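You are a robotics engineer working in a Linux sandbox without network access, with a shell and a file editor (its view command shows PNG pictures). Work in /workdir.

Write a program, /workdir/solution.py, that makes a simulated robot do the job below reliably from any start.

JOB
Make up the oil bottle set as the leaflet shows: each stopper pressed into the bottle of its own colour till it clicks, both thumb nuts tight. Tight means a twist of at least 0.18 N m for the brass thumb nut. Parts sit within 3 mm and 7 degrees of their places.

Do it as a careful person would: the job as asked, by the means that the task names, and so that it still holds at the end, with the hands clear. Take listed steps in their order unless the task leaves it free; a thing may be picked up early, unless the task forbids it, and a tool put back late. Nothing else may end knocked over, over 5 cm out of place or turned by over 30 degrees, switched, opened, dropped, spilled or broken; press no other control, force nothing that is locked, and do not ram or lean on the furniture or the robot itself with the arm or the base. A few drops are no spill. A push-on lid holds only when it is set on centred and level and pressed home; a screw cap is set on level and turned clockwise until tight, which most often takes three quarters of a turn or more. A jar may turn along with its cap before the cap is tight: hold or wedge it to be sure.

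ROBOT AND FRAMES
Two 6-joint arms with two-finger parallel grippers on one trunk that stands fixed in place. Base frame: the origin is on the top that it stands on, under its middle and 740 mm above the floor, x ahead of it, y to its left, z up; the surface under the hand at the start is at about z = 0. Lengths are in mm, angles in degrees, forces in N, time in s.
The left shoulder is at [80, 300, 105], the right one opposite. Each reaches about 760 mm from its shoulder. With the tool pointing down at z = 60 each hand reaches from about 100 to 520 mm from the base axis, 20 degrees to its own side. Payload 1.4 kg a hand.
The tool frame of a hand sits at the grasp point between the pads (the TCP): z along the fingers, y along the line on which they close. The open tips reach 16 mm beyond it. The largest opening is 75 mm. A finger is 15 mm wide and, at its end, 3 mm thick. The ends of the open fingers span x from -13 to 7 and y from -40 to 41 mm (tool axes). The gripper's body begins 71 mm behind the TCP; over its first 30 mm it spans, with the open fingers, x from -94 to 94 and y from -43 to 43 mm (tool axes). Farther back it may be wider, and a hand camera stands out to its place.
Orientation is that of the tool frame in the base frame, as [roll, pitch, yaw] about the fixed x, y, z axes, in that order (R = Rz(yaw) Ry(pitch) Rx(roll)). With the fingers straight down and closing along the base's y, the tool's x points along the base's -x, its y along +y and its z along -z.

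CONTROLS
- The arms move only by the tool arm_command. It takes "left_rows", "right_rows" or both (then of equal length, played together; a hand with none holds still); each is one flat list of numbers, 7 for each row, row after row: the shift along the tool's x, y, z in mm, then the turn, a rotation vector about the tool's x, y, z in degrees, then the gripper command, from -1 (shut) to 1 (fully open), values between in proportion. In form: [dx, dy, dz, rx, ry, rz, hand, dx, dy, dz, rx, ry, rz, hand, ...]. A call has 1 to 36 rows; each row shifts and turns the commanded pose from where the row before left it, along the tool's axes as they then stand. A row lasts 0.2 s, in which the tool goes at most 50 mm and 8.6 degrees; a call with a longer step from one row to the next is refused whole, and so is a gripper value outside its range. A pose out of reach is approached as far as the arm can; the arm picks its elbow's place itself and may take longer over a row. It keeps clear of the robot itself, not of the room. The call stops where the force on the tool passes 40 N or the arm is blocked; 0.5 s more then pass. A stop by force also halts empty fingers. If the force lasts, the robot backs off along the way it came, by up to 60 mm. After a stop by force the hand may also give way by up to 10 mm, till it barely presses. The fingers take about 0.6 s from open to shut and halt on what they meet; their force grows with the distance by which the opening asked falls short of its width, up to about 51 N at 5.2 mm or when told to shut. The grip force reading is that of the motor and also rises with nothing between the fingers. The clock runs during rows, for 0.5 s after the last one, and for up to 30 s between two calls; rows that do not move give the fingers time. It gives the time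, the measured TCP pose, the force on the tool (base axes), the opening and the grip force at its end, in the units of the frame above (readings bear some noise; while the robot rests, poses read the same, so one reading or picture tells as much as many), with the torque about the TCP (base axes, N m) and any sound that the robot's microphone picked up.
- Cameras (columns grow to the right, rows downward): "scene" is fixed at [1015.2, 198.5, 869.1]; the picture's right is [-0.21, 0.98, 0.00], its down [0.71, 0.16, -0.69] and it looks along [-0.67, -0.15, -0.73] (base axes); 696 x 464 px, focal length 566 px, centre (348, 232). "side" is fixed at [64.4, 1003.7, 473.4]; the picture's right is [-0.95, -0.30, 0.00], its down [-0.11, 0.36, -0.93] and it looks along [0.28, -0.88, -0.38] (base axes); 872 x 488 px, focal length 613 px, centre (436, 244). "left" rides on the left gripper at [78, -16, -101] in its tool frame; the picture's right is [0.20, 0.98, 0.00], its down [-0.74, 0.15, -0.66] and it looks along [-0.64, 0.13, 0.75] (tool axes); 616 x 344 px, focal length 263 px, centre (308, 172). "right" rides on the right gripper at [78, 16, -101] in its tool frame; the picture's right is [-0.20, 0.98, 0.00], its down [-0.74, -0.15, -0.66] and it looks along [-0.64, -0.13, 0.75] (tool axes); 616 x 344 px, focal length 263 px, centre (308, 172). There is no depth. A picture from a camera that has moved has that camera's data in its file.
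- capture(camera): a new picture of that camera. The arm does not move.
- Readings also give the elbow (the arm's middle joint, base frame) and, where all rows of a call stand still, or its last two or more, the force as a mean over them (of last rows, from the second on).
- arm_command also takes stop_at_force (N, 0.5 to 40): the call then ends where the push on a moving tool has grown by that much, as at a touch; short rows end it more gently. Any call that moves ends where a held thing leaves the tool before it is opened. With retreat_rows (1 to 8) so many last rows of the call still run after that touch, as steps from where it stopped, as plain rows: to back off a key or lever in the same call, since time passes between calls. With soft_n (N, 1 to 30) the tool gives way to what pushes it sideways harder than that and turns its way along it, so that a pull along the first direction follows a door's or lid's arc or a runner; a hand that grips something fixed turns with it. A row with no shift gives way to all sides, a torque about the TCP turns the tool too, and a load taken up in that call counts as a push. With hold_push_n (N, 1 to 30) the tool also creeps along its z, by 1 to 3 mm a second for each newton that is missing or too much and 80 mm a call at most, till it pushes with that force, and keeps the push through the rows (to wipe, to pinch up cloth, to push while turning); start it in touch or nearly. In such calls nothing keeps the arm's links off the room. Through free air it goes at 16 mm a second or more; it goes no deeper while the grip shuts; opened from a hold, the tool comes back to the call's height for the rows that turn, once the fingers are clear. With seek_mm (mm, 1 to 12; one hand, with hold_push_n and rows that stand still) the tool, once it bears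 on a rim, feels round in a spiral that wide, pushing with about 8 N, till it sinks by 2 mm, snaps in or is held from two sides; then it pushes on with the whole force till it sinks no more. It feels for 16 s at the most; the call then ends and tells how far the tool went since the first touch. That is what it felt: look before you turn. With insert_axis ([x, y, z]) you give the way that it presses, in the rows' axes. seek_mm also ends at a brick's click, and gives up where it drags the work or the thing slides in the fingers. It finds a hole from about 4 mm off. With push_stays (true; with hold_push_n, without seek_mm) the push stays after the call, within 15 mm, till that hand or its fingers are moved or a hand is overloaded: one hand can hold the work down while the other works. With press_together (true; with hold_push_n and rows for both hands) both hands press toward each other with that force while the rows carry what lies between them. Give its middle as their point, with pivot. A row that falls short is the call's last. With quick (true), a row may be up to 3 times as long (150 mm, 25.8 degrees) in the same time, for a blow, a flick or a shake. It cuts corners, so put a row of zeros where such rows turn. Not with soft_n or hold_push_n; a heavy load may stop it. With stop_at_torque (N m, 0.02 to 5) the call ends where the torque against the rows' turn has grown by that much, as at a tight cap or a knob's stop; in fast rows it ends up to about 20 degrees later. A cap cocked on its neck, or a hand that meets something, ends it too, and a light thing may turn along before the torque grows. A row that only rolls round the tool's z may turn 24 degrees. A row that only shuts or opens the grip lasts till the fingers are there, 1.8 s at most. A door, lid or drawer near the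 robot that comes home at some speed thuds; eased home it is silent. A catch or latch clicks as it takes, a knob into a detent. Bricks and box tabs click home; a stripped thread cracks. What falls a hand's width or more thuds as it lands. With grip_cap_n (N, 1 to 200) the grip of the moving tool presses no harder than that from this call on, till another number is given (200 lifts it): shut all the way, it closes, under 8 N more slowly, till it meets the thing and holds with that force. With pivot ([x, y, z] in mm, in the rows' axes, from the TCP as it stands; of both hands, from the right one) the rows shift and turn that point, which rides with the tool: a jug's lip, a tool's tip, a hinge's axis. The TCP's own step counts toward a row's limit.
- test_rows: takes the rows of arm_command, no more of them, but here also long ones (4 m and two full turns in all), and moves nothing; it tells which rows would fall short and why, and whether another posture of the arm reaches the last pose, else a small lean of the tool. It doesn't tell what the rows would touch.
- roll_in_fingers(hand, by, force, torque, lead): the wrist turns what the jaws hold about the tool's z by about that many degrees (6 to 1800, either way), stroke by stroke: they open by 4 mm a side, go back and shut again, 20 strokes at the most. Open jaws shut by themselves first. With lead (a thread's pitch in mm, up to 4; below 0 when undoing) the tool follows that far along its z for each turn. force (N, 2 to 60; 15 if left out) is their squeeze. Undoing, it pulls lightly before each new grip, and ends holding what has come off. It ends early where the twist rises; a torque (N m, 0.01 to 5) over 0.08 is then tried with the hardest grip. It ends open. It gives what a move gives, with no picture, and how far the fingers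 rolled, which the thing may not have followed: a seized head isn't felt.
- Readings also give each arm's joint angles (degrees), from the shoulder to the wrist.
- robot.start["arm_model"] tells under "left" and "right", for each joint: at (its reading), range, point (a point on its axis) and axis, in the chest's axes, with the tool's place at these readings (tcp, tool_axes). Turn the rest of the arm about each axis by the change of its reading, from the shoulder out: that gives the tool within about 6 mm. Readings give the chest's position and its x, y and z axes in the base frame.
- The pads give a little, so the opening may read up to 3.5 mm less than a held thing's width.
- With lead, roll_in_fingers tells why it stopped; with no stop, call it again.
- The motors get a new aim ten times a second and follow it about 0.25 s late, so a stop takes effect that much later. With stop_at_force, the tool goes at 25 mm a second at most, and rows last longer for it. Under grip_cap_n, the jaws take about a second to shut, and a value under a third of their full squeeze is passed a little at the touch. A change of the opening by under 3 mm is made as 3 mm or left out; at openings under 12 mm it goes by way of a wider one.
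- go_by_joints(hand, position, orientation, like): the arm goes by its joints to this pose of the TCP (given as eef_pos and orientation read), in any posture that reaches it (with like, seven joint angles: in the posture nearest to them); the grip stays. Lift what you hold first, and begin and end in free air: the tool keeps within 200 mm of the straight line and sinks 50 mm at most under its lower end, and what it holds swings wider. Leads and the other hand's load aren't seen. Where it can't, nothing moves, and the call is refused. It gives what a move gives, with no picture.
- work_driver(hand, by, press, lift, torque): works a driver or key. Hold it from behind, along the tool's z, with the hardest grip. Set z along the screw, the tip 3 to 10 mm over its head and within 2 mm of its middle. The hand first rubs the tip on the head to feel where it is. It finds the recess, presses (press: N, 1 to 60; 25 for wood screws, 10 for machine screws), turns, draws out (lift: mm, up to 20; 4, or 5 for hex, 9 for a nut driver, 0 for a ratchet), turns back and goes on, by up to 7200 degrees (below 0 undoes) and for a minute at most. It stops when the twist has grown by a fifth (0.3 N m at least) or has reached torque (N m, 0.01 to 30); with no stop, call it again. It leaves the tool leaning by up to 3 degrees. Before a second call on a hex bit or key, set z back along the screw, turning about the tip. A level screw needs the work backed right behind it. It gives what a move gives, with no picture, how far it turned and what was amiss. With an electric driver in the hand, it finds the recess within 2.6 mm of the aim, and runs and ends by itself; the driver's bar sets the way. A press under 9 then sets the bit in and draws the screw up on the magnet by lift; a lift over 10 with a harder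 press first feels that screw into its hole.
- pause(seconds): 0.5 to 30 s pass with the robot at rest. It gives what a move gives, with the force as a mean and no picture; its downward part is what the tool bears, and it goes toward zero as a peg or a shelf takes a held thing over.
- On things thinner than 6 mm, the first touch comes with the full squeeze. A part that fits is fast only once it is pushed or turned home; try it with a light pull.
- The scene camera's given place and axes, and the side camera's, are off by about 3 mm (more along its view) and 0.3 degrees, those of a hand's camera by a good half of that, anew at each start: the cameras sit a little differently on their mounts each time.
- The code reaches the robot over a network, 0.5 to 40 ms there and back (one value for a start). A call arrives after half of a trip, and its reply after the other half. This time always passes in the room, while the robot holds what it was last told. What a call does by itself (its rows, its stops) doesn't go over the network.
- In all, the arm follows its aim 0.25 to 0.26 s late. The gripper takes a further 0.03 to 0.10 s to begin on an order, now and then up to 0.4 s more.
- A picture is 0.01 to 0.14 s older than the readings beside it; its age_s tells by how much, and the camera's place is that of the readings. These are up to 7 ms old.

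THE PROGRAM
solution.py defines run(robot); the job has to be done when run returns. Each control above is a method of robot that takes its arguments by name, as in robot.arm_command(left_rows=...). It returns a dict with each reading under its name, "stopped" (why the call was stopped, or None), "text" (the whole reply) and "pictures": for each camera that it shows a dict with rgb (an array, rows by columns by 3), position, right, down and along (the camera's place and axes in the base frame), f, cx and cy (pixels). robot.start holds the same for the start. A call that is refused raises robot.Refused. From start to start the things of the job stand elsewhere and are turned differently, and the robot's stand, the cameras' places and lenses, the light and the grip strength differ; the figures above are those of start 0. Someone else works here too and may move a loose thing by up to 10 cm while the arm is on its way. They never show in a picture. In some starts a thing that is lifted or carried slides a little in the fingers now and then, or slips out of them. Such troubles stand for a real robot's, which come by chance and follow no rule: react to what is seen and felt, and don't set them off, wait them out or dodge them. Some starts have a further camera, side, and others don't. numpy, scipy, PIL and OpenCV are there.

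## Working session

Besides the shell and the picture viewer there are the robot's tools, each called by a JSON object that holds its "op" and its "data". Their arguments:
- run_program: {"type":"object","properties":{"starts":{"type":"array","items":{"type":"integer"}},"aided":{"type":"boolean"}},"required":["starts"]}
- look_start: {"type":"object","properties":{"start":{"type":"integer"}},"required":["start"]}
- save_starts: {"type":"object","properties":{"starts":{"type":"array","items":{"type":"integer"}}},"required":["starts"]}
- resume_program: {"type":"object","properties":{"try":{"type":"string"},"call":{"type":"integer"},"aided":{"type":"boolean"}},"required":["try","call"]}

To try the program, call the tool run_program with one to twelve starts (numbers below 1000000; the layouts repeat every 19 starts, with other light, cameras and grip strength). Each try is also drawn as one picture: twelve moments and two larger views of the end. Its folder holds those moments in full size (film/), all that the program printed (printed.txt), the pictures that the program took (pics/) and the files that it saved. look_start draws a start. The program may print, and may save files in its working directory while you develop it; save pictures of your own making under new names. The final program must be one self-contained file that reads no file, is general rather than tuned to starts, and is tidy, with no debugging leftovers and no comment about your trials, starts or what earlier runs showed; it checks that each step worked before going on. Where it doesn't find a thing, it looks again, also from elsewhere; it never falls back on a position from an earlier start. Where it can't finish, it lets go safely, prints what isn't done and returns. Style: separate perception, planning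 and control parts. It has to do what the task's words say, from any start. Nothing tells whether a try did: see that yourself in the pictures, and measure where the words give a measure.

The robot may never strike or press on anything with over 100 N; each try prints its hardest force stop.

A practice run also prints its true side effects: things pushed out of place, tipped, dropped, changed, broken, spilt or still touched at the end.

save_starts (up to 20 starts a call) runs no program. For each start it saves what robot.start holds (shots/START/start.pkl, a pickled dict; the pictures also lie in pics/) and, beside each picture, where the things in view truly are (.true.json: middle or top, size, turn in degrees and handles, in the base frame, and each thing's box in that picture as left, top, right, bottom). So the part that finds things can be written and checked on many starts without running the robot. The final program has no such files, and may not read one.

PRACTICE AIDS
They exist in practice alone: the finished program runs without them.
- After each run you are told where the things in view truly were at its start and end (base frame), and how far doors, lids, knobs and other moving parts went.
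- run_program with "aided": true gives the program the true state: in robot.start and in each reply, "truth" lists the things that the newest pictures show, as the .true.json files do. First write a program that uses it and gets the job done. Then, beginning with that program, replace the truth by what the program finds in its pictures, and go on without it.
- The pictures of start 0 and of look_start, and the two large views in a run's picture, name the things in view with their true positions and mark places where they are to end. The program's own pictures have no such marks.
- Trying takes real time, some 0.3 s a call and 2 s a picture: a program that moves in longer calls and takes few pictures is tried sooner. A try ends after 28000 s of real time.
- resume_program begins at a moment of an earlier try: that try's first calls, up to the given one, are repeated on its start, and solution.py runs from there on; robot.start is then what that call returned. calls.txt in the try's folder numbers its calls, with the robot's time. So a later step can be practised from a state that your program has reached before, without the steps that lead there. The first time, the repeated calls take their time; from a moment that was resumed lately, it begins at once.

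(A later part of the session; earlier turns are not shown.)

```bash
cd /workdir && cat src/e_vision.py
```

```text
# ======================================================================
# Perception: fitting a shape to a picture
# ======================================================================
def ramp(value, zero, one):
    return np.clip((value - zero) / (one - zero), 0, 1)


def likeness(tones, paint):
    """How much tones (lightness, redness, blueness) look like a paint, from 0 to 1."""
    light, red, blue = cv2.split(cv2.GaussianBlur(tones, (0, 0), 1) if paint == "white" else tones)
    colour, hue = cv2.cartToPolar(red, -blue, angleInDegrees=True)
    tests = {
        "oak": ((colour, 0.2, 0.31), (hue, 32, 42), (hue, 78, 69), (light, -2, -1.4)),
        "beech": ((colour, 0.08, 0.16), (colour + 0.15 * light, 0.45, 0.3), (hue, 30, 42),
                  (hue, 78, 68)),
        "brass": ((colour + 0.5 * light.clip(0), 0.3, 0.5), (hue, 61, 69), (hue, 115, 100)),
        "pale": ((colour, 0.07, 0.14), (colour + 0.3 * light, 0.4, 0.3), (hue, 38, 48),
                 (hue, 85, 72), (light, -1.0, -0.4)),
        "dark": ((colour, 0.16, 0.28), (hue, 12, 24), (hue, 60, 51), (light, -0.1, -0.45)),
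        "green": ((red, -0.06, -0.14), (blue, 0.02, -0.05)),
        "blue": ((blue - red, 0.15, 0.3), (blue, 0.03, 0.12)),
        "black": ((light, -0.5, -1.1), (red, -0.02, 0.07), (blue, -0.5, -0.3)),
        "white": ((red, 0.015, 0.04), (colour, 0.26, 0.16), (light, -1.0, -0.5)),
        "label": ((red, 0.42, 0.55), (np.abs(wrapped(hue - 15, 360)), 32, 22)),
    }[paint]
    return np.min([ramp(*test) for test in tests], 0)


class Picture:
    """A camera's picture, prepared for finding edges and paints."""

    def __init__(self, data, camera):
        self.camera, self.focal = camera, data["f"]
        self.centre = np.array([data["cx"], data["cy"]]) - 0.5
        self.rgb = np.asarray(data["rgb"], np.float32)
        self.size = np.array(self.rgb.shape[1::-1])
        self.channels = self.rgb @ np.float32([[1 / 3, 0.7, -0.5], [1 / 3, 0, 1], [1 / 3, -0.7, -0.5]])
        self.maps, self.blockers, self.balls = {}, [], np.zeros((0, 4))

    def project(self, points):
        return points[..., :2] / np.maximum(points[..., 2:], 10) * self.focal + self.centre

    def rays(self, pixels):
        pixels = np.asarray(pixels, float)
        return np.concatenate([(pixels - self.centre) / self.focal, 0 * pixels[..., :1] + 1], -1)

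    def shows(self, points):
        """Which points, in the camera's axes, lie in the picture and not behind the robot."""
        shown = (points[:, 2] > 25) & (np.abs(self.project(points) - self.size / 2)
                                       < self.size / 2 - 4).all(1)
        for solid in self.blockers:
            shown[shown] = ~solid.hides(points[shown], np.zeros(3), 2.0)
        sight = unit(points[shown])
        along = sight @ self.balls[:, :3].T
        hit = dot(self.balls[:, :3], self.balls[:, :3]) - along ** 2 < self.balls[:, 3] ** 2
        shown[shown] = ~(hit & (along > 0) & (along < dot(sight, points[shown])[:, None])).any(1)
        return shown

    def tones(self):
        """Each pixel's lightness, redness and blueness against those of the table."""
        if "tones" not in self.maps:
            logs = np.log(cv2.GaussianBlur(self.rgb, (0, 0), 0.6) + 10)
            tones = logs @ np.float32([[1 / 3, 1, 0], [1 / 3, -1, -1], [1 / 3, 0, 1]])
            pixels = np.mgrid[0:self.size[0]:6, 0:self.size[1]:6].reshape(2, -1).T
            pose = self.camera.where()
            rays = self.rays(pixels) @ pose[:3, :3].T
            ground = pose[:3, 3] - rays * pose[2, 3] / np.minimum(rays[:, 2:], -1e-3)
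            bare = (np.abs(ground[:, :2] - (270, 50)) < (380, 650)).all(1)
            bare[bare] = self.shows(carry(inverse(pose), ground[bare]))
            self.maps["tones"] = tones - self.camera.table_tone(
                tones[pixels[bare, 1], pixels[bare, 0]])
        return self.maps["tones"]

    def paint(self, name):
        """How much each pixel looks like a paint, from 0 to 1."""
        if name not in self.maps:
            self.maps[name] = likeness(self.tones(), name)
        return self.maps[name]

    def flow(self):
        """The edges' strength (up to 1) and direction, as twice their angle."""
        if "flow" not in self.maps:
            smooth = cv2.GaussianBlur(self.channels, (0, 0), 0.7)
            gx, gy = (cv2.Sobel(smooth, cv2.CV_32F, *way, scale=1 / 8) for way in ((1, 0), (0, 1)))
            xx, yy, xy = (cv2.transform(a * b, np.ones((1, 3))) for a, b in ((gx, gx), (gy, gy), (gx, gy)))
            norm = xx + yy + (1.5 + 0.03 * smooth[..., 0]) ** 2
            self.maps["flow"] = np.dstack([(xx - yy) / norm, 2 * xy / norm])
        return self.maps["flow"]

    def blurred(self, name, blur):
        if (name, blur) not in self.maps:
            image = self.flow() if name == "flow" else self.paint(name)
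            self.maps[name, blur] = cv2.GaussianBlur(image, (0, 0), blur) if blur > 1 else image
        return self.maps[name, blur]


def sample(image, pixels):
    """The image's values at an array of rows of pixels."""
    return cv2.remap(image, pixels.astype(np.float32), None, cv2.INTER_LINEAR,
                     borderMode=cv2.BORDER_REPLICATE)


def unhidden(points, things):
    """Which points, in a camera's axes, lie behind none of these things (kind, pose)."""
    free, sight = np.ones(len(points), bool), unit(points)
    for kind, pose in things:
        middle = carry(pose, kind.middle)
        along = sight @ middle
        near = free & (middle @ middle - along ** 2 < kind.size ** 2 / 4)
        near &= along - kind.size / 2 < dot(sight, points)
        if near.any():
            back = inverse(pose)
            own = carry(back, points[near])
            free[near] = ~np.any([solid.hides(own, back[:3, 3], 0.7) for solid in kind.shape.solids], 0)
    return free


class Contour:
    """The points on a shape's edges that a picture should show, at a pose in the camera's axes."""

    def __init__(self, picture, shape, pose, others=(), most=400):
        self.picture = picture
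        eye = inverse(pose)[:3, 3]
        points, across, paints, outer = shape.outline(eye)
        keep = np.arange(len(points))
        if len(keep) > 2 * most:
            keep = np.linspace(0, len(keep) - 1, 2 * most).astype(int)
        near = points[keep] + unit(eye - points[keep]) * 1.5
        keep = keep[~np.any([solid.hides(near, eye, -0.5) for solid in shape.solids], 0)]
        self.whole = max(len(keep), 1)
        keep = keep[picture.shows(carry(pose, points[keep]))]
        keep = keep[unhidden(carry(pose, points[keep]), others)]
        self.share = len(keep) / self.whole
        if len(keep) > most:
            keep = keep[np.linspace(0, len(keep) - 1, most).astype(int)]
        self.points, self.across = points[keep], across[keep]
        self.paints, self.outer = paints[keep], outer[keep]

    def __len__(self):
        return len(self.points)

    def absorb(self, other, pose):
        """Adds the points of another contour, which has this pose in the first one's axes."""
        self.points = np.vstack([self.points, carry(pose, other.points)])
        self.across = np.vstack([self.across, other.across @ pose[:3, :3].T])
        self.paints, self.outer = np.r_[self.paints, other.paints], np.r_[self.outer, other.outer]

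    def drawn(self, pose, pick=slice(None)):
        """The pixels of the points and the edges' normals there, at one pose or at many."""
        across = self.across[pick] @ np.swapaxes(pose[..., :2, :3], -1, -2)
        return self.picture.project(carry(pose, self.points[pick])), unit(across)

    def slopes(self, pose):
        """How far each pixel moves, in its two axes, for a step of the pose."""
        seen = carry(pose, self.points)
        lens = np.zeros((len(seen), 2, 3))
        lens[:, 0, 0] = lens[:, 1, 1] = 1
        lens[:, :, 2] = -seen[:, :2] / seen[:, 2:]
        lens = lens * (self.picture.focal / seen[:, 2, None, None]) @ pose[:3, :3]
        return np.concatenate([np.cross(self.points[:, None], lens), lens], 2)

    def scores(self, poses, blur, most=90):
        """How well the edges and paints agree with the picture at each pose."""
        pick = np.unique(np.linspace(0, len(self) - 1, most).astype(int))
        pixels, normals = self.drawn(poses, pick)
        flow = sample(self.picture.blurred("flow", blur), pixels)
        nx, ny = normals[..., 0], normals[..., 1]
        score = (flow[..., 0] * (nx * nx - ny * ny) + flow[..., 1] * 2 * nx * ny) * blur ** 0.6
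        for paint in set(self.paints[pick]) - {PAINTS.index("crease")}:
            image, mine = self.picture.blurred(PAINTS[paint], blur), self.paints[pick] == paint
            aside = normals[:, mine] * (0.8 + blur * 0.7)
            score[:, mine] += 0.7 * (sample(image, pixels[:, mine] - aside) - 0.6
                                     * self.outer[pick][mine] * sample(image, pixels[:, mine] + aside))
        return score.mean(1)

    def offsets(self, pose, reach):
        """How far along its normal each point's nearest edge lies, and how clear that is."""
        pixels, normals = self.drawn(pose)
        steps = np.arange(-reach - 1.5, reach + 1.51, 0.5)
        line = pixels[:, None] + normals[:, None] * steps[:, None]
        along = normals[:, None, ::-1] * (1, -1)
        values = sum(sample(self.picture.channels, line + along * k) for k in (-1, 0, 1)) / 3
        rise = np.linalg.norm(values[:, 4:] + values[:, 3:-1] - values[:, 1:-3] - values[:, :-4],
                              axis=2) / 2
        clear = (rise / (0.04 * values[:, 2:-2, 0] + 2.5))[:, 1:-1]
        steps = steps[3:-3]
        clear = (clear > 0.8) * clear ** 2 / (clear ** 2 + 4)
        clear *= (rise[:, 1:-1] >= rise[:, :-2]) & (rise[:, 1:-1] > rise[:, 2:])
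        best = (clear * np.exp(-(steps / reach) ** 2 * 1.4)).argmax(1)
        rows = np.arange(len(best))
        before, peak, after = (rise[rows, best + k] for k in range(3))
        fine = 0.25 * (before - after) / np.minimum(before - 2 * peak + after, -1e-6)
        return steps[best] + np.clip(fine, -0.5, 0.5), clear[rows, best]


def root_of(covariance):
    values, vectors = np.linalg.eigh(covariance)
    return vectors * np.sqrt(np.maximum(values, 0))


def search(contour, pose, covariance, effort=1200):
    """The best-scoring pose within the uncertainty about a pose, coarse to fine; and its score."""
    root = root_of(covariance)
    moves = contour.slopes(pose) @ root
    sizes, ways = np.linalg.eigh(np.einsum("nai,naj->ij", moves, moves) / len(moves))
    sizes, root = np.sqrt(np.maximum(sizes, 1e-9)), root @ ways
    blur = 1
    while blur < 16 and np.prod(np.maximum(1, 2.2 * sizes / blur)) > effort:
        blur *= 2
    random = np.random.default_rng(0)
    count = int(np.clip(3 * np.prod(np.maximum(1, 2.2 * sizes / blur)), 40, effort))
    tries = random.normal(size=(count, 6)) * 1.35 * (sizes > 0.3 * blur)
    tries[0] = 0
    for blur in [b for b in (16, 8, 4, 2, 1) if b <= blur] + [1]:
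        steps = tries @ root.T
        poses = pose @ frame(rot(steps[:, :3]), steps[:, 3:])
        scores = contour.scores(poses, blur)
        best = np.argsort(0.006 * dot(tries, tries) - scores)[:8]
        found = poses[best[0]], scores[best[0]]
        jitter = random.normal(size=(effort // 50, 8, 6)) * np.minimum(0.7, 0.6 * blur / sizes)
        jitter[0] = 0
        tries = (tries[best] + jitter).reshape(-1, 6)
    return found


class Fit:
    """A contour's pose, drawn onto the picture's edges from a start, under a prior."""

    def __init__(self, contour, start, prior, covariance, reaches=(3, 2.5, 2)):
        self.contour, self.pose = contour, start
        for reach in reaches:
            offsets, clear = contour.offsets(self.pose, reach)
            pixels, normals = contour.drawn(self.pose)
            slopes = np.einsum("na,nai->ni", normals, contour.slopes(self.pose))
            length = len(np.unique((pixels / 3).astype(int), axis=0))
            trust = np.sqrt(20 * length) / len(contour) / (0.25 * reach) ** 2
            away, step = step_between(self.pose, prior), np.zeros(6)
            for _ in range(4):
                weights = trust * clear / (1 + ((offsets - slopes @ step) / (0.25 * reach)) ** 2)
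                self.information = (slopes.T * weights) @ slopes
                pull = (slopes.T * weights) @ offsets
                step = away + covariance @ np.linalg.solve(
                    np.eye(6) + self.information @ covariance, pull - self.information @ away)
            self.pose, self.pull = nudged(self.pose, step), pull - self.information @ step
        self.length = length
        self.matched = np.mean((np.abs(offsets - slopes @ step) < 0.9) * np.minimum(2.5 * clear, 1))
        away = step_between(self.pose, prior)
        self.surprise = away @ np.linalg.solve(covariance + spread(0.1, 0.2), away)

    def painted(self):
        """How much of what lies just inside the contour has the right paint."""
        contour = self.contour
        pixels, normals = contour.drawn(self.pose)
        inside = [sample(contour.picture.paint(PAINTS[paint]),
                         (pixels - 1.5 * normals)[None, contour.paints == paint])[0]
                  for paint in set(contour.paints) - {PAINTS.index("crease")}]
        return min([part.mean() for part in inside if len(part) > 0.2 * len(contour)], default=0)

    def measurement(self):
        """The pose, information and pull for the filter, less what the shapes may be off."""
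        soften = np.linalg.inv(np.eye(6) + self.information @ spread(0.1, 0.15))
        return self.pose, soften @ self.information, soften @ self.pull


class Camera(Node):
    """A camera that is fixed in the room or rides on an arm."""

    def __init__(self, belief, data, arm=None):
        axes = np.array([data["right"], data["down"], data["along"]]).T
        pose = frame(Rotation.from_matrix(axes).as_matrix(), data["position"])
        if arm:
            super().__init__(belief, arm, inverse(arm.reading) @ pose, spread(0.2, 1.8))
        else:
            super().__init__(belief, None, pose, spread(0.35, (3, 3, 6)))
        self.tones = []

    def develop(self, data):
        picture = Picture(data, self)
        if self.parent:
            back = inverse(self.pose)
            picture.blockers = [Solid(carry(back, solid.points))
                                for solid in gripper_solids(self.parent.opening)]
        return picture

    def table_tone(self, tones):
        """The table's tone in a picture, from pixels that look at it or at things on it."""
        usual = np.median(self.tones, 0) if self.tones else np.zeros(3)
        grey = tones[np.abs(tones[:, 1:] - usual[1:]).max(1) < (0.08 if self.tones else 0.22)]
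        if len(grey) > 150:
            self.tones.append(np.r_[np.percentile(grey[:, 0], 60), np.median(grey[:, 1:], 0)])
            return np.float32(self.tones[-1])
        return np.float32(usual if self.tones else (4.8, 0, 0))
```

```bash
cd /workdir && cat src/f_world.py dev/det1.py dev/dv.py dev/rec.py dev/tr.py dev/lib.py; cat solution.py | head -60
```

```text
# ======================================================================
# Perception: finding and following the things
# ======================================================================
TABLE_LOW, TABLE_HIGH = np.array([-80, -760]), np.array([680, 760])
MAST = chain_of_balls((0, 0, 20), (0, 0, 700), 22, 32) + np.outer(np.arange(22) < 3, (0, 0, 0, 24))


class Thing(Node):
    """A thing on the table.  Its freedom is the covariance of the way that it can be nudged."""

    def __init__(self, belief, name):
        super().__init__(belief, None, np.eye(4), np.zeros((6, 6)))
        self.name, self.kind = name, KINDS[name]
        self.found, self.credit, self.freedom = False, 0.0, np.zeros((6, 6))

    def middle(self):
        return carry(self.where(), self.kind.middle)


def level_spread(pose, degrees, millimetres):
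    """A covariance in a pose's axes, from standard deviations along those of the room."""
    back = adjoint(frame(pose[:3, :3].T))
    return back @ spread(np.array(degrees), np.array(millimetres)) @ back.T


def sliding(pose, degrees=1.0, millimetres=1.0):
    return level_spread(pose, (0, 0, degrees), (millimetres, millimetres, 0))


class World:
    """The robot's picture of its table."""

    def __init__(self, robot):
        self.robot, self.belief = robot, Belief()
        self.arms = {name: Arm(self.belief, name, robot.start) for name in SIDES}
        self.cameras = {name: Camera(self.belief, data, self.arms.get(name))
                        for name, data in robot.start["pictures"].items()}
        names = ["caddy", "rack", "rest", "block", "leaflet", "pale divider", "dark divider", "handle",
                 *[colour + " bottle" for colour in COLOURS], *["collar"] * 4, *["nut"] * 2,
                 *[colour + " stopper" for colour in COLOURS]]
        self.things = [Thing(self.belief, name) for name in names]

    def __getitem__(self, name):
        return self.named(name)[0]

    def named(self, name):
        return [thing for thing in self.things if thing.name == name]

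    def known(self):
        return [thing for thing in self.things if thing.found]

    def read(self, readings):
        for arm in self.arms.values():
            arm.read(readings)

    def robot_balls(self, arm):
        middles, radii = arm_balls(arm.side, arm.bent(arm.joints),
                                   hand_balls(arm.side, round(arm.opening)))
        return np.c_[middles, radii]

    def photograph(self, name):
        camera = self.cameras[name]
        picture = camera.develop(self.robot.capture(camera=name)["pictures"][name])
        links = sum(len(balls) for _, balls in LINK_BALLS)
        balls = np.vstack([MAST] + [self.robot_balls(arm)[:links - 4 if arm is camera.parent else None]
                                    for arm in self.arms.values()])
        picture.balls = np.c_[carry(inverse(camera.where()), balls[:, :3]), 0.85 * balls[:, 3]]
        return picture

    def scenery(self, picture, but=()):
        """The kinds of the known things and their poses in a picture's axes."""
        back = inverse(picture.camera.where())
        return [(thing.kind, back @ thing.where()) for thing in self.known() if thing not in but]

    def register(self, picture):
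        """Brings a poorly known camera pose near the truth by all known things at once."""
        pose, covariance = self.belief.expect(None, picture.camera)
        if np.trace(covariance[:3, :3]) < (0.9 * RAD) ** 2:
            return
        seen = self.scenery(picture)
        whole = Contour(picture, KINDS["nut"].shape, shift(z=-100))
        for thing, (kind, place) in zip(self.known(), seen):
            others = [other for other in seen if other[1] is not place]
            whole.absorb(Contour(picture, kind.shape, place, others, int(kind.size / 2)), place)
        if len(whole) > 80:
            found, score = search(whole, np.eye(4), covariance, 3000)
            fit = Fit(whole, found, np.eye(4), covariance, (5, 4, 3))
            if score > 0.35:
                step = step_between(fit.pose, np.eye(4))
                rough = fit.information / 30
                self.belief.observe(None, picture.camera, nudged(pose, step), rough)

    def follow(self, picture, thing, nudges=(0, 3)):
        """Fits a known thing to a picture, if need be allowing that it was nudged by some mm.
        Gives the fit where it is seen, False where it is missing, None without a good view."""
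        pose, covariance = self.belief.expect(picture.camera, thing)
        others = self.scenery(picture, [thing])
        contour = Contour(picture, thing.kind.shape, pose, others)
        if len(contour) < 20 or contour.share < 0.15:
            return None
        best, merit = None, 0.5
        for nudge in nudges:
            wide = covariance + thing.freedom * nudge ** 2
            start, drawn = search(contour, pose, wide)[0], contour
            if np.abs(contour.drawn(start)[0] - contour.drawn(pose)[0]).max() > 4:
                drawn = Contour(picture, thing.kind.shape, start, others)
            if len(drawn) < 20:
                continue
            fit = Fit(drawn, start, pose, wide)
            worth = fit.matched - 0.006 * fit.surprise - 0.05 * np.sqrt(nudge)
            if worth > merit and fit.length > 8 and fit.painted() > 0.15:
                best, merit = (fit, nudge), worth
            if merit > 0.78:
                break
        if best is None:
            return False if contour.share > 0.55 else None
        self.belief.loosen(thing, thing.freedom * (best[1] ** 2 + 0.003))
        self.belief.observe(picture.camera, thing, *best[0].measurement())
        return best[0]

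    def look(self, name, *focus, extras=2, nudges=(0, 3)):
        """Takes a picture and follows these things in it, after some large ones that steady
        the camera's pose.  Gives what `follow` says of each."""
        picture = self.photograph(name)
        self.register(picture)
        back, sizes = inverse(picture.camera.where()), {}
        for thing in self.known():
            points = carry(back @ thing.where(), (thing.kind.bounds + thing.kind.middle) / 2)
            if thing not in focus and thing.parent is None and thing.name != "leaflet":
                sizes[thing] = picture.shows(points).mean() * thing.kind.size / np.linalg.norm(points[0])
        for thing in sorted(sizes, key=sizes.get, reverse=True)[:extras]:
            if sizes[thing] > 0.1:
                self.follow(picture, thing, (0,))
        self.picture = picture
        return [self.follow(picture, thing, nudges) for thing in focus]

    def guesses(self, picture, kind, rest, near):
        """Poses, in the room, at which a kind of thing roughly matches a picture; best first."""
        camera, (mark, paint) = picture.camera.where(), kind.mark
        blur = 2 if kind.size < 100 else 4
        pixels = np.argwhere(picture.blurred(paint, blur)[::blur + 1, ::blur + 1].T > 0.2) * (blur + 1)
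        rays = picture.rays(pixels) @ camera[:3, :3].T
        mark = carry(rest, mark)
        places = camera[:3, 3] + rays * (mark[2] - camera[2, 3]) / np.minimum(rays[:, 2:], -1e-3)
        far = TABLE_HIGH + (150 if kind is KINDS["leaflet"] else 0, 0)
        keep = ((places[:, :2] > TABLE_LOW) & (places[:, :2] < far)).all(1)
        if near is not None:
            keep &= np.linalg.norm(places[:, :2] - near[:2], axis=1) < near[2]
        back, others = inverse(camera), self.scenery(picture)
        keep[keep] = picture.shows(carry(back, places[keep]))
        keep[keep] = unhidden(carry(back, places[keep]), others)
        places, tiles = places[keep], pixels[keep] // (24 * blur) @ (1, 100)
        upright = rest[2, 2] > 0.99
        yaws = np.arange(0, 360 / kind.turns if upright else 360, 30 if blur == 2 else 12) * RAD
        if kind is KINDS["leaflet"]:
            yaws = np.arange(-126, -50, 6) * RAD
        found = []
        for tile in np.unique(tiles):
            best = (0.15, None)
            for yaw in yaws:
                poses = moved(turn(2, yaw) @ moved(rest, -mark), places[tiles == tile])
                contour = Contour(picture, kind.loaded, back @ poses[len(poses) // 2], most=50)
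                if contour.share > 0.3:
                    scores = contour.scores(back @ poses, blur) * contour.share ** 0.3
                    best = max(best, (scores.max(), poses[scores.argmax()]), key=lambda item: item[0])
            if best[1] is not None:
                found.append(best)
        return [pose for _, pose in sorted(found, key=lambda item: -item[0])]

    def find(self, picture, name, near=None):
        """Looks all over a picture, or near a place (x, y, radius), for the missing things of a name."""
        missing, kind = [thing for thing in self.named(name) if not thing.found], KINDS[name]
        camera, doubt = self.belief.expect(None, picture.camera)
        fits = []
        for rest in kind.rests if missing else ():
            for guess in self.guesses(picture, kind, rest, near)[:len(missing) + 3]:
                pose, others = inverse(camera) @ guess, self.scenery(picture)
                back = adjoint(inverse(pose))
                wide = sliding(guess, 10 if kind.size < 100 else 5, 6) + back @ doubt @ back.T
                start = search(Contour(picture, kind.loaded, pose), pose, wide)[0]
                contour = Contour(picture, kind.loaded, start, others)
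                if len(contour) > 20 and contour.share > 0.35:
                    fit = Fit(contour, start, pose, wide)
                    score = contour.scores(fit.pose[None], 1)[0]
                    self.note(name, camera @ fit.pose, fit, score)
                    if fit.matched > 0.6 and fit.painted() > 0.35 and score > 0.5 and fit.length > 10:
                        fits.append((score * contour.share ** 0.3, guess, fit))
        for _, guess, fit in sorted(fits, key=lambda item: -item[0]):
            if missing and self.is_vacant(kind, camera @ fit.pose):
                self.admit(missing.pop(0), guess, picture, fit)

    def note(self, *a):
        pass

    def is_vacant(self, kind, pose):
        points = carry(pose, np.vstack([kind.middles, kind.middle + (kind.bounds - kind.middle) * 0.5]))
        return all(thing.kind.distance(carry(inverse(thing.where()), points)).min() > -1
                   for thing in self.known()) and np.hypot(*pose[:2, 3]) > 60

    def admit(self, thing, guess, picture, fit):
        """Takes a thing that was found, and what it carries, into the filter."""
        lying = guess[2, 2] < 0.99
        self.belief.reset(thing, None, guess, sliding(guess, 30, 50) + level_spread(
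            guess, 2.0 if lying else 0.05, 0.6 if lying else 0.05))
        self.belief.observe(picture.camera, thing, *fit.measurement())
        thing.found, thing.credit, thing.freedom = True, 1.0, sliding(guess, 50 / thing.kind.size)
        for name, at in thing.kind.carries:
            part = self[name]
            if not part.found:
                self.belief.reset(part, thing, shift(*at), spread((1.5, 0.1, 0.4), (0.8, 0.6, 0.2)))
                part.found, part.credit, part.freedom = True, 1.0, spread((1, 0.1, 0.3), (1, 0.5, 0.1))

    def forget(self, thing):
        for other in self.things:
            if other.parent is thing and other.found:
                self.forget(other)
        thing.found = False

    def inspect(self, name):
        """Takes a picture, checks all known things in it and looks for the missing ones."""
        self.look(name, extras=3)
        picture = self.picture
        for thing in self.known():
            fit = self.follow(picture, thing, (0,))
            if fit:
                thing.credit += 1
            elif fit is False and thing.parent is None:
                thing.credit -= 1.2
                if thing.credit < 0:
                    self.forget(thing)
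        for name in dict.fromkeys(thing.name for thing in self.things):
            if name not in ("pale divider", "dark divider", "handle"):
                self.find(picture, name)
        return picture
from dv import *
from rec import read_log
from tr import truth
class Replay:
    def __init__(s,L): s.start=L[0]['r'];s.cur=None
    def capture(s,camera): return s.cur['r']
def tname(n):
    for k in ('caddy','handle','collar','nut'):
        if k in n: return k
    return n.replace('oil ','')
def world_im(w,p,S=1):
    return overlay(p,[(Contour(p,t.kind.shape,T,w.scenery(p,[t])),T) for t in w.known() for T in [w.belief.between(p.camera,t)[0]]],S)
if __name__=='__main__':
  ims=[];notes=[]
  for st in eval(sys.argv[1]):
    L=read_log(f'runs/009_start{st}');R=Replay(L);w=World(R);TR=truth(st);t0=time.time();log=[]
    def err(name,x): return min([np.linalg.norm(x[:2]-t['centre'][:2]) for t in TR if tname(t['name'])==name],default=np.nan)
    w.note=lambda name,T,f,score:notes.append((st,e['n'],name,err(name,carry(T,KINDS[name].middle)),f.matched,f.painted(),score,f.length,f.contour.share))
    for e in L[1:]:
        if e['name']=='capture':
            cam=e['kw']['camera']
            if cam=='side' and len(sys.argv)>2: continue
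            R.cur=e;p=w.inspect(cam);log.append(len(w.known()))
            if cam=='scene': ps=p
        else: w.read(e['r'])
    print(st,log,'%.0fs'%(time.time()-t0),'missing',[t.name for t in w.things if not t.found],'off',[(t.name,float(np.round(err(t.name,t.middle()))),round(t.credit,1)) for t in w.known() if err(t.name,t.middle())>4 or t.credit<2])
    ims.append(world_im(w,ps))
  mont(ims,'v/a.jpg',min(len(ims),3),1 if len(ims)<3 else .9);pickle.dump(notes,open('dev/notes.pkl','wb'))
import sys; sys.path.insert(0,'/workdir/dev')
import lib
from lib import *
import pickle,time,json
from m import mont
np.set_printoptions(precision=2,suppress=True,linewidth=170)
DEG=np.array([1/RAD]*3+[1]*3)
def overlay(pic,items,S=2):
    im=cv2.resize((255*(pic.rgb/255)**.75).astype(np.uint8),None,fx=S,fy=S,interpolation=cv2.INTER_CUBIC)
    for it in items:
        c,p=it[:2];col=it[2] if len(it)>2 else (0,255,255)
        if len(c):
            for u in c.drawn(p)[0]: cv2.circle(im,tuple(np.round((u+.5)*S-.5).astype(int)),1 if S>2.5 else 0,col,-1)
    return im
def truth_pose(t):
    n=t['name'];c=np.array(t['centre'],float);Rz=turn(2,t['yaw']*RAD)
    if 'stopper' in n: return shift(*c)@Rz@turn(1,t['tilt']*RAD)@shift(z=-1)
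    z=6 if 'divider' in n else 23 if 'handle' in n else 0
    return shift(c[0],c[1],z if t['tilt']==0 and t['foot_top_z'][0]<24 else t['foot_top_z'][0])@Rz
import pickle,time,numpy as np,cv2
class Recorder:
    """Wraps the robot and logs every call (dev only)."""
    def __init__(s,robot):
        s._r=robot;s.start=robot.start;s.Refused=robot.Refused;s.n=0;s.f=open('log.pk','wb');s.note=None;s.truth=robot.start.get('truth');s._w('start',{},robot.start)
    def _w(s,name,kw,r):
        r={k:v for k,v in r.items()}
        if r.get('truth'): s.truth=r['truth']
        r['pictures']={k:{**p,'rgb':cv2.imencode('.png',np.asarray(p['rgb']),[cv2.IMWRITE_PNG_COMPRESSION,1])[1]} for k,p in (r.get('pictures') or {}).items()}
        pickle.dump(dict(n=s.n,name=name,kw=kw,r=r,note=s.note() if s.note else None),s.f);s.f.flush()
    def __getattr__(s,name):
        def call(**kw):
            r=getattr(s._r,name)(**kw);s.n+=1;s._w(name,kw,r);return r
        return call
def read_log(path,pics=True):
    out=[]
    with open(path+'/log.pk','rb') as f:
        while True:
            try: e=pickle.load(f)
            except (EOFError,pickle.UnpicklingError): break
            if pics:
                for p in e['r']['pictures'].values(): p['rgb']=cv2.imdecode(p['rgb'],1)
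            out.append(e)
    return out
import json,glob,pickle,numpy as np
def truth(i):
    seen={}
    for f in sorted(glob.glob(f'/workdir/shots/{i}/pics/*.true.json')):
        for t in json.load(open(f))['things']:
            seen[(t['name'],tuple(t['centre']))]=t
    return list(seen.values())
if __name__=='__main__':
  for i in range(19):
    T=truth(i)
    s=pickle.load(open(f'/workdir/shots/{i}/start.pkl','rb'))
    print(i,s['left_eef_pos'],s['right_eef_pos'],s['chest position'])
    print('   ',' '.join('%s(%d,%d|%d%s)'%(''.join(w[:2] for w in t['name'].split()),t['centre'][0],t['centre'][1],t['yaw'],'' if t['tilt']==0 else ' t%d'%t['tilt']) for t in sorted(T,key=lambda t:t['name'].split()[::-1])))
import glob,os
os.environ['OPENBLAS_NUM_THREADS']='1'
for _f in sorted(glob.glob('/workdir/src/[a-z]_*.py')): exec(compile(open(_f).read(),_f,'exec'))
import sys; sys.path.insert(0,'/workdir/dev')
from lib import *
from rec import Recorder
import time
class W:
    def __init__(s,start): s.B=Belief();s.arms={h:Arm(s.B,h,start) for h in SIDES}
    def read(s,r):
        for a in s.arms.values(): a.read(r)
def run(robot):
    robot=Recorder(robot);w=W(robot.start);H={h:Hand(robot,w,w.arms[h]) for h in SIDES}
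    rng=np.random.default_rng(0);h=H['left'];q0=np.array([-20,5,-5,-25,0,0])*RAD
    q=h.joints();q[1]-=20*RAD;h.travel([q,q0]);out=[]
    for name in 'ABCDE':
        t0=time.time()
        for k in range(16):
            c=h.command();t=q0+rng.normal(size=6)*.5*RAD;sg=np.sign(t-c)
            rows={'A':[t,t],'B':np.linspace(c,t,6)[1:],'C':[t+sg*a*RAD for a in (.7,-.6,.5,-.4,.3,-.25,.2,-.15,.1,0)],'D':np.linspace(c,t,16)[1:],'E':[t+sg*a*RAD for a in (0,.6,0,-.5,0,.4,0,-.3,0,.22,0,-.15,0,.08,0)]}[name]
            a=h.joints();h.send(tool_pose(1,np.array(rows)));b=h.joints();bj=w.arms['left'].joints
            if k%4==0: h.send([h.aim]*2)
            out.append((name,c,t,a,b,bj,h.joints()))
        print(name,(time.time()-t0)/20)
    import pickle;pickle.dump(out,open('sv.pkl','wb'))
```

View /workdir/start0/pics/000_scene.png

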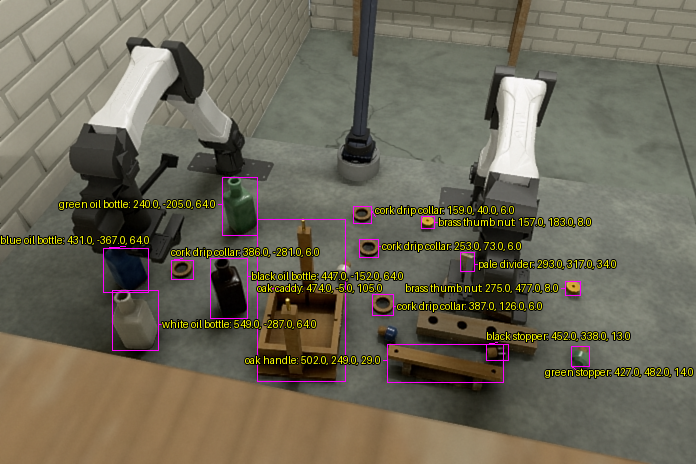

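```bash
cd /workdir && python3 dev/tr.py | grep -v '^[0-9]* \[' | cut -c1-520; ls v | head -50; ls runs | tr '\n' ' '
```

```text
    bloibo(447,-152|-54) bloibo(431,-367|-115) groibo(240,-205|-124) whoibo(549,-287|-80) oaca(474,-5|-173) codrco(387,126|-111) codrco(159,40|124) codrco(386,-281|-167) codrco(253,73|-116) dadi(340,305|-105) padi(293,317|-105) oaha(502,249|-91) brthnu(157,183|25) brthnu(275,477|-100) blst(452,338|179 t93) grst(427,482|-87 t93)
    bloibo(521,-149|-83) bloibo(281,-339|158) groibo(329,-78|164) whoibo(256,-205|153) oaca(449,47|180) codrco(333,-237|-26) codrco(583,-237|54) codrco(179,-417|-61) codrco(455,-387|-37) dadi(338,211|-92) padi(290,213|-92) oaha(477,329|-90) brthnu(252,451|-120) brthnu(417,497|-14) blst(317,410|-175 t93) grst(447,-100|-51 t93)
    bloibo(522,-309|13) bloibo(416,-143|30) groibo(204,-403|43) whoibo(519,-159|132) oaca(248,31|39) codrco(414,21|-6) codrco(460,-474|-110) codrco(324,-186|84) codrco(81,-64|-173) dadi(343,271|-83) padi(296,264|-83) oaha(493,302|-87) brthnu(231,275|94) brthnu(190,215|-27) blst(437,119|-123 t93) grst(507,85|156 t93)
    bloibo(414,-205|58) bloibo(439,-344|-67) groibo(332,36|91) whoibo(480,126|159) oaca(216,-40|-86) codrco(581,-230|-161) codrco(361,125|14) codrco(340,-315|164) codrco(336,-431|-165) dadi(334,265|-80) padi(286,256|-80) oaha(498,301|-86) brthnu(403,-7|43) brthnu(173,350|164) blst(105,161|-19 t93) grst(593,32|14 t69)
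    bloibo(235,-381|-9) bloibo(487,18|-61) groibo(131,131|2) whoibo(498,-293|-111) oaca(320,42|2) codrco(558,-93|-20) codrco(43,-162|-132) codrco(361,-294|175) codrco(261,-111|-177) dadi(279,315|-90) padi(231,315|-90) oaha(437,343|-93) brthnu(206,198|-56) brthnu(263,519|14) blst(518,393|3 t93) grst(456,202|171 t93)
    bloibo(122,-127|-27) bloibo(438,-239|-170) groibo(159,89|11) whoibo(448,-110|109) oaca(308,50|-91) codrco(560,55|-155) codrco(450,-315|-20) codrco(362,-137|-76) codrco(310,-277|139) dadi(348,246|-92) padi(300,248|-92) oaha(495,280|-90) brthnu(523,424|71) brthnu(193,195|-66) blst(346,362|-39 t93) grst(160,364|76 t93)
    bloibo(367,-123|115) bloibo(280,-18|-85) groibo(392,5|-141) whoibo(174,-81|91) oaca(396,256|-89) codrco(180,230|-83) codrco(523,98|54) codrco(477,20|-26) codrco(508,-128|71) dadi(337,470|-92) padi(289,471|-92) oaha(494,514|-74) brthnu(164,476|-62) brthnu(516,652|125) blst(546,271|-159 t93) grst(225,301|-146 t93)
    bloibo(191,-661|-106) bloibo(316,-478|70) groibo(633,-351|-36) whoibo(323,-571|108) oaca(402,-244|-151) codrco(415,-578|-139) codrco(213,-361|26) codrco(92,-472|23) codrco(553,-563|52) dadi(344,-16|-90) padi(296,-16|-90) oaha(495,37|-110) brthnu(225,-172|-146) brthnu(144,129|119) blst(396,146|-105 t93) grst(264,124|138 t93)
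    bloibo(356,-145|56) bloibo(120,14|-5) groibo(300,-339|-130) whoibo(206,-210|179) oaca(379,131|-161) codrco(378,-236|-69) codrco(516,-219|119) codrco(532,-70|-34) dadi(293,355|-84) padi(245,350|-84) oaha(500,348|-82) brthnu(192,152|-74) brthnu(310,477|66) blst(280,528|-22 t93) grst(421,559|-72 t93) whst(568,325|59 t93)
    bloibo(478,-34|-20) bloibo(430,-411|-9) groibo(456,107|-52) whoibo(435,-265|-133) oaca(284,49|43) codrco(551,-53|162) codrco(194,-281|102) codrco(317,-194|128) codrco(141,-119|137) dadi(279,265|-90) padi(231,265|-90) oaha(463,258|-87) brthnu(83,173|-113) brthnu(141,380|-177) blst(452,462|-41 t93) grst(320,329|155 t93)
    bloibo(269,-411|-71) bloibo(212,-512|-159) groibo(366,-87|76) whoibo(466,-425|130) oaca(212,-52|-73) codrco(145,-285|-11) codrco(110,-410|66) codrco(427,-311|81) dadi(238,193|-95) padi(190,197|-95) oaha(393,252|-90) brthnu(384,63|-36) brthnu(-36,295|-9) blst(483,273|-31 t93) grst(235,326|-12 t93) whst(463,66|-66 t93)
    bloibo(376,-156|148) bloibo(577,-126|54) groibo(237,-351|-1) whoibo(394,-250|-87) oaca(239,10|80) codrco(320,-333|170) codrco(575,-209|136) codrco(505,-426|26) codrco(286,-227|158) dadi(325,244|-76) padi(279,232|-76) oaha(491,310|-85) brthnu(401,487|8) brthnu(175,269|-36) blst(452,133|147 t93) grst(191,154|103 t93)
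    bloibo(373,-258|-119) bloibo(323,-412|-37) groibo(212,11|131) whoibo(381,-127|-79) oaca(556,-128|99) codrco(292,6|101) codrco(301,-59|153) codrco(291,-143|97) codrco(135,-160|-159) dadi(341,275|-88) padi(293,274|-88) oaha(485,262|-87) brthnu(272,127|-27) brthnu(479,400|93) blst(140,327|-159 t93) grst(373,49|-107 t93)
    bloibo(520,-260|166) bloibo(374,-516|129) groibo(170,-163|-17) whoibo(526,-373|-114) oaca(330,-150|-90) codrco(435,-330|-174) codrco(451,-400|180) codrco(356,-332|-130) codrco(117,-440|-171) dadi(341,96|-86) padi(293,93|-86) oaha(503,109|-95) brthnu(389,276|167) brthnu(489,-33|-138) blst(99,-79|125 t93) grst(180,126|139 t93)
    bloibo(224,-281|-5) bloibo(430,-351|68) groibo(128,-110|73) whoibo(282,-397|-168) oaca(311,-96|-87) codrco(315,-282|-142) codrco(399,-249|-78) codrco(145,-222|146) codrco(194,-578|-62) dadi(290,123|-101) padi(243,133|-101) oaha(423,165|-90) brthnu(194,-101|1) brthnu(444,-75|38) blst(153,267|-24 t93) grst(493,13|-30 t93)
    bloibo(455,-176|-119) bloibo(466,-358|-149) groibo(303,-521|-2) whoibo(388,-454|62) oaca(266,-168|-143) codrco(341,-358|67) codrco(324,-642|12) codrco(245,-597|-44) codrco(245,-443|-105) dadi(273,80|-70) padi(227,64|-70) oaha(495,80|-90) brthnu(618,-87|-98) brthnu(495,215|-140) blst(287,245|-35 t93) grst(108,152|175 t93)
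    bloibo(512,-103|-133) bloibo(475,-469|-139) groibo(184,-418|12) whoibo(306,-405|39) oaca(328,-92|-94) codrco(438,-282|74) codrco(546,-330|117) codrco(113,-437|100) codrco(285,-258|-40) dadi(333,210|-93) padi(285,212|-93) oaha(497,208|-68) brthnu(436,352|-119) brthnu(432,39|79) blst(154,351|-152 t93) grst(70,117|130 t93)
    bloibo(587,-255|-178) bloibo(442,-553|129) groibo(307,-103|-89) whoibo(423,-356|-172) oaca(260,-371|-28) codrco(292,-204|-175) codrco(501,-175|61) codrco(300,-546|93) codrco(553,-405|-90) dadi(200,68|-73) padi(154,54|-73) oaha(476,104|-93) brthnu(363,223|19) brthnu(558,115|143) blst(296,157|29 t93) grst(417,-160|-38 t93)
    bloibo(459,32|-128) bloibo(176,-343|172) groibo(469,116|-3) whoibo(435,-146|-28) oaca(294,13|-94) codrco(54,-85|-48) codrco(441,-246|-31) codrco(260,-448|-112) codrco(453,-399|37) dadi(337,240|-99) padi(290,247|-99) oaha(515,326|-69) brthnu(168,416|-146) brthnu(264,425|3) blst(535,56|-149 t93) grst(196,173|172 t93)
a.jpg
a.png
b.jpg
scene_0.jpg
scene_1.jpg
scene_2.jpg
scene_3.jpg
scene_4.jpg
side_0.jpg
side_1.jpg
side_2.jpg
side_3.jpg
side_4.jpg
002_start0 003_start0 004_start0 005_start2 005_start4 005_start5 006_start4 007_start4 008_start4 008_start7 009_start0 009_start1 009_start13 009_start15 009_start3 009_start6 009_start7 009_start8 010_start1 
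```

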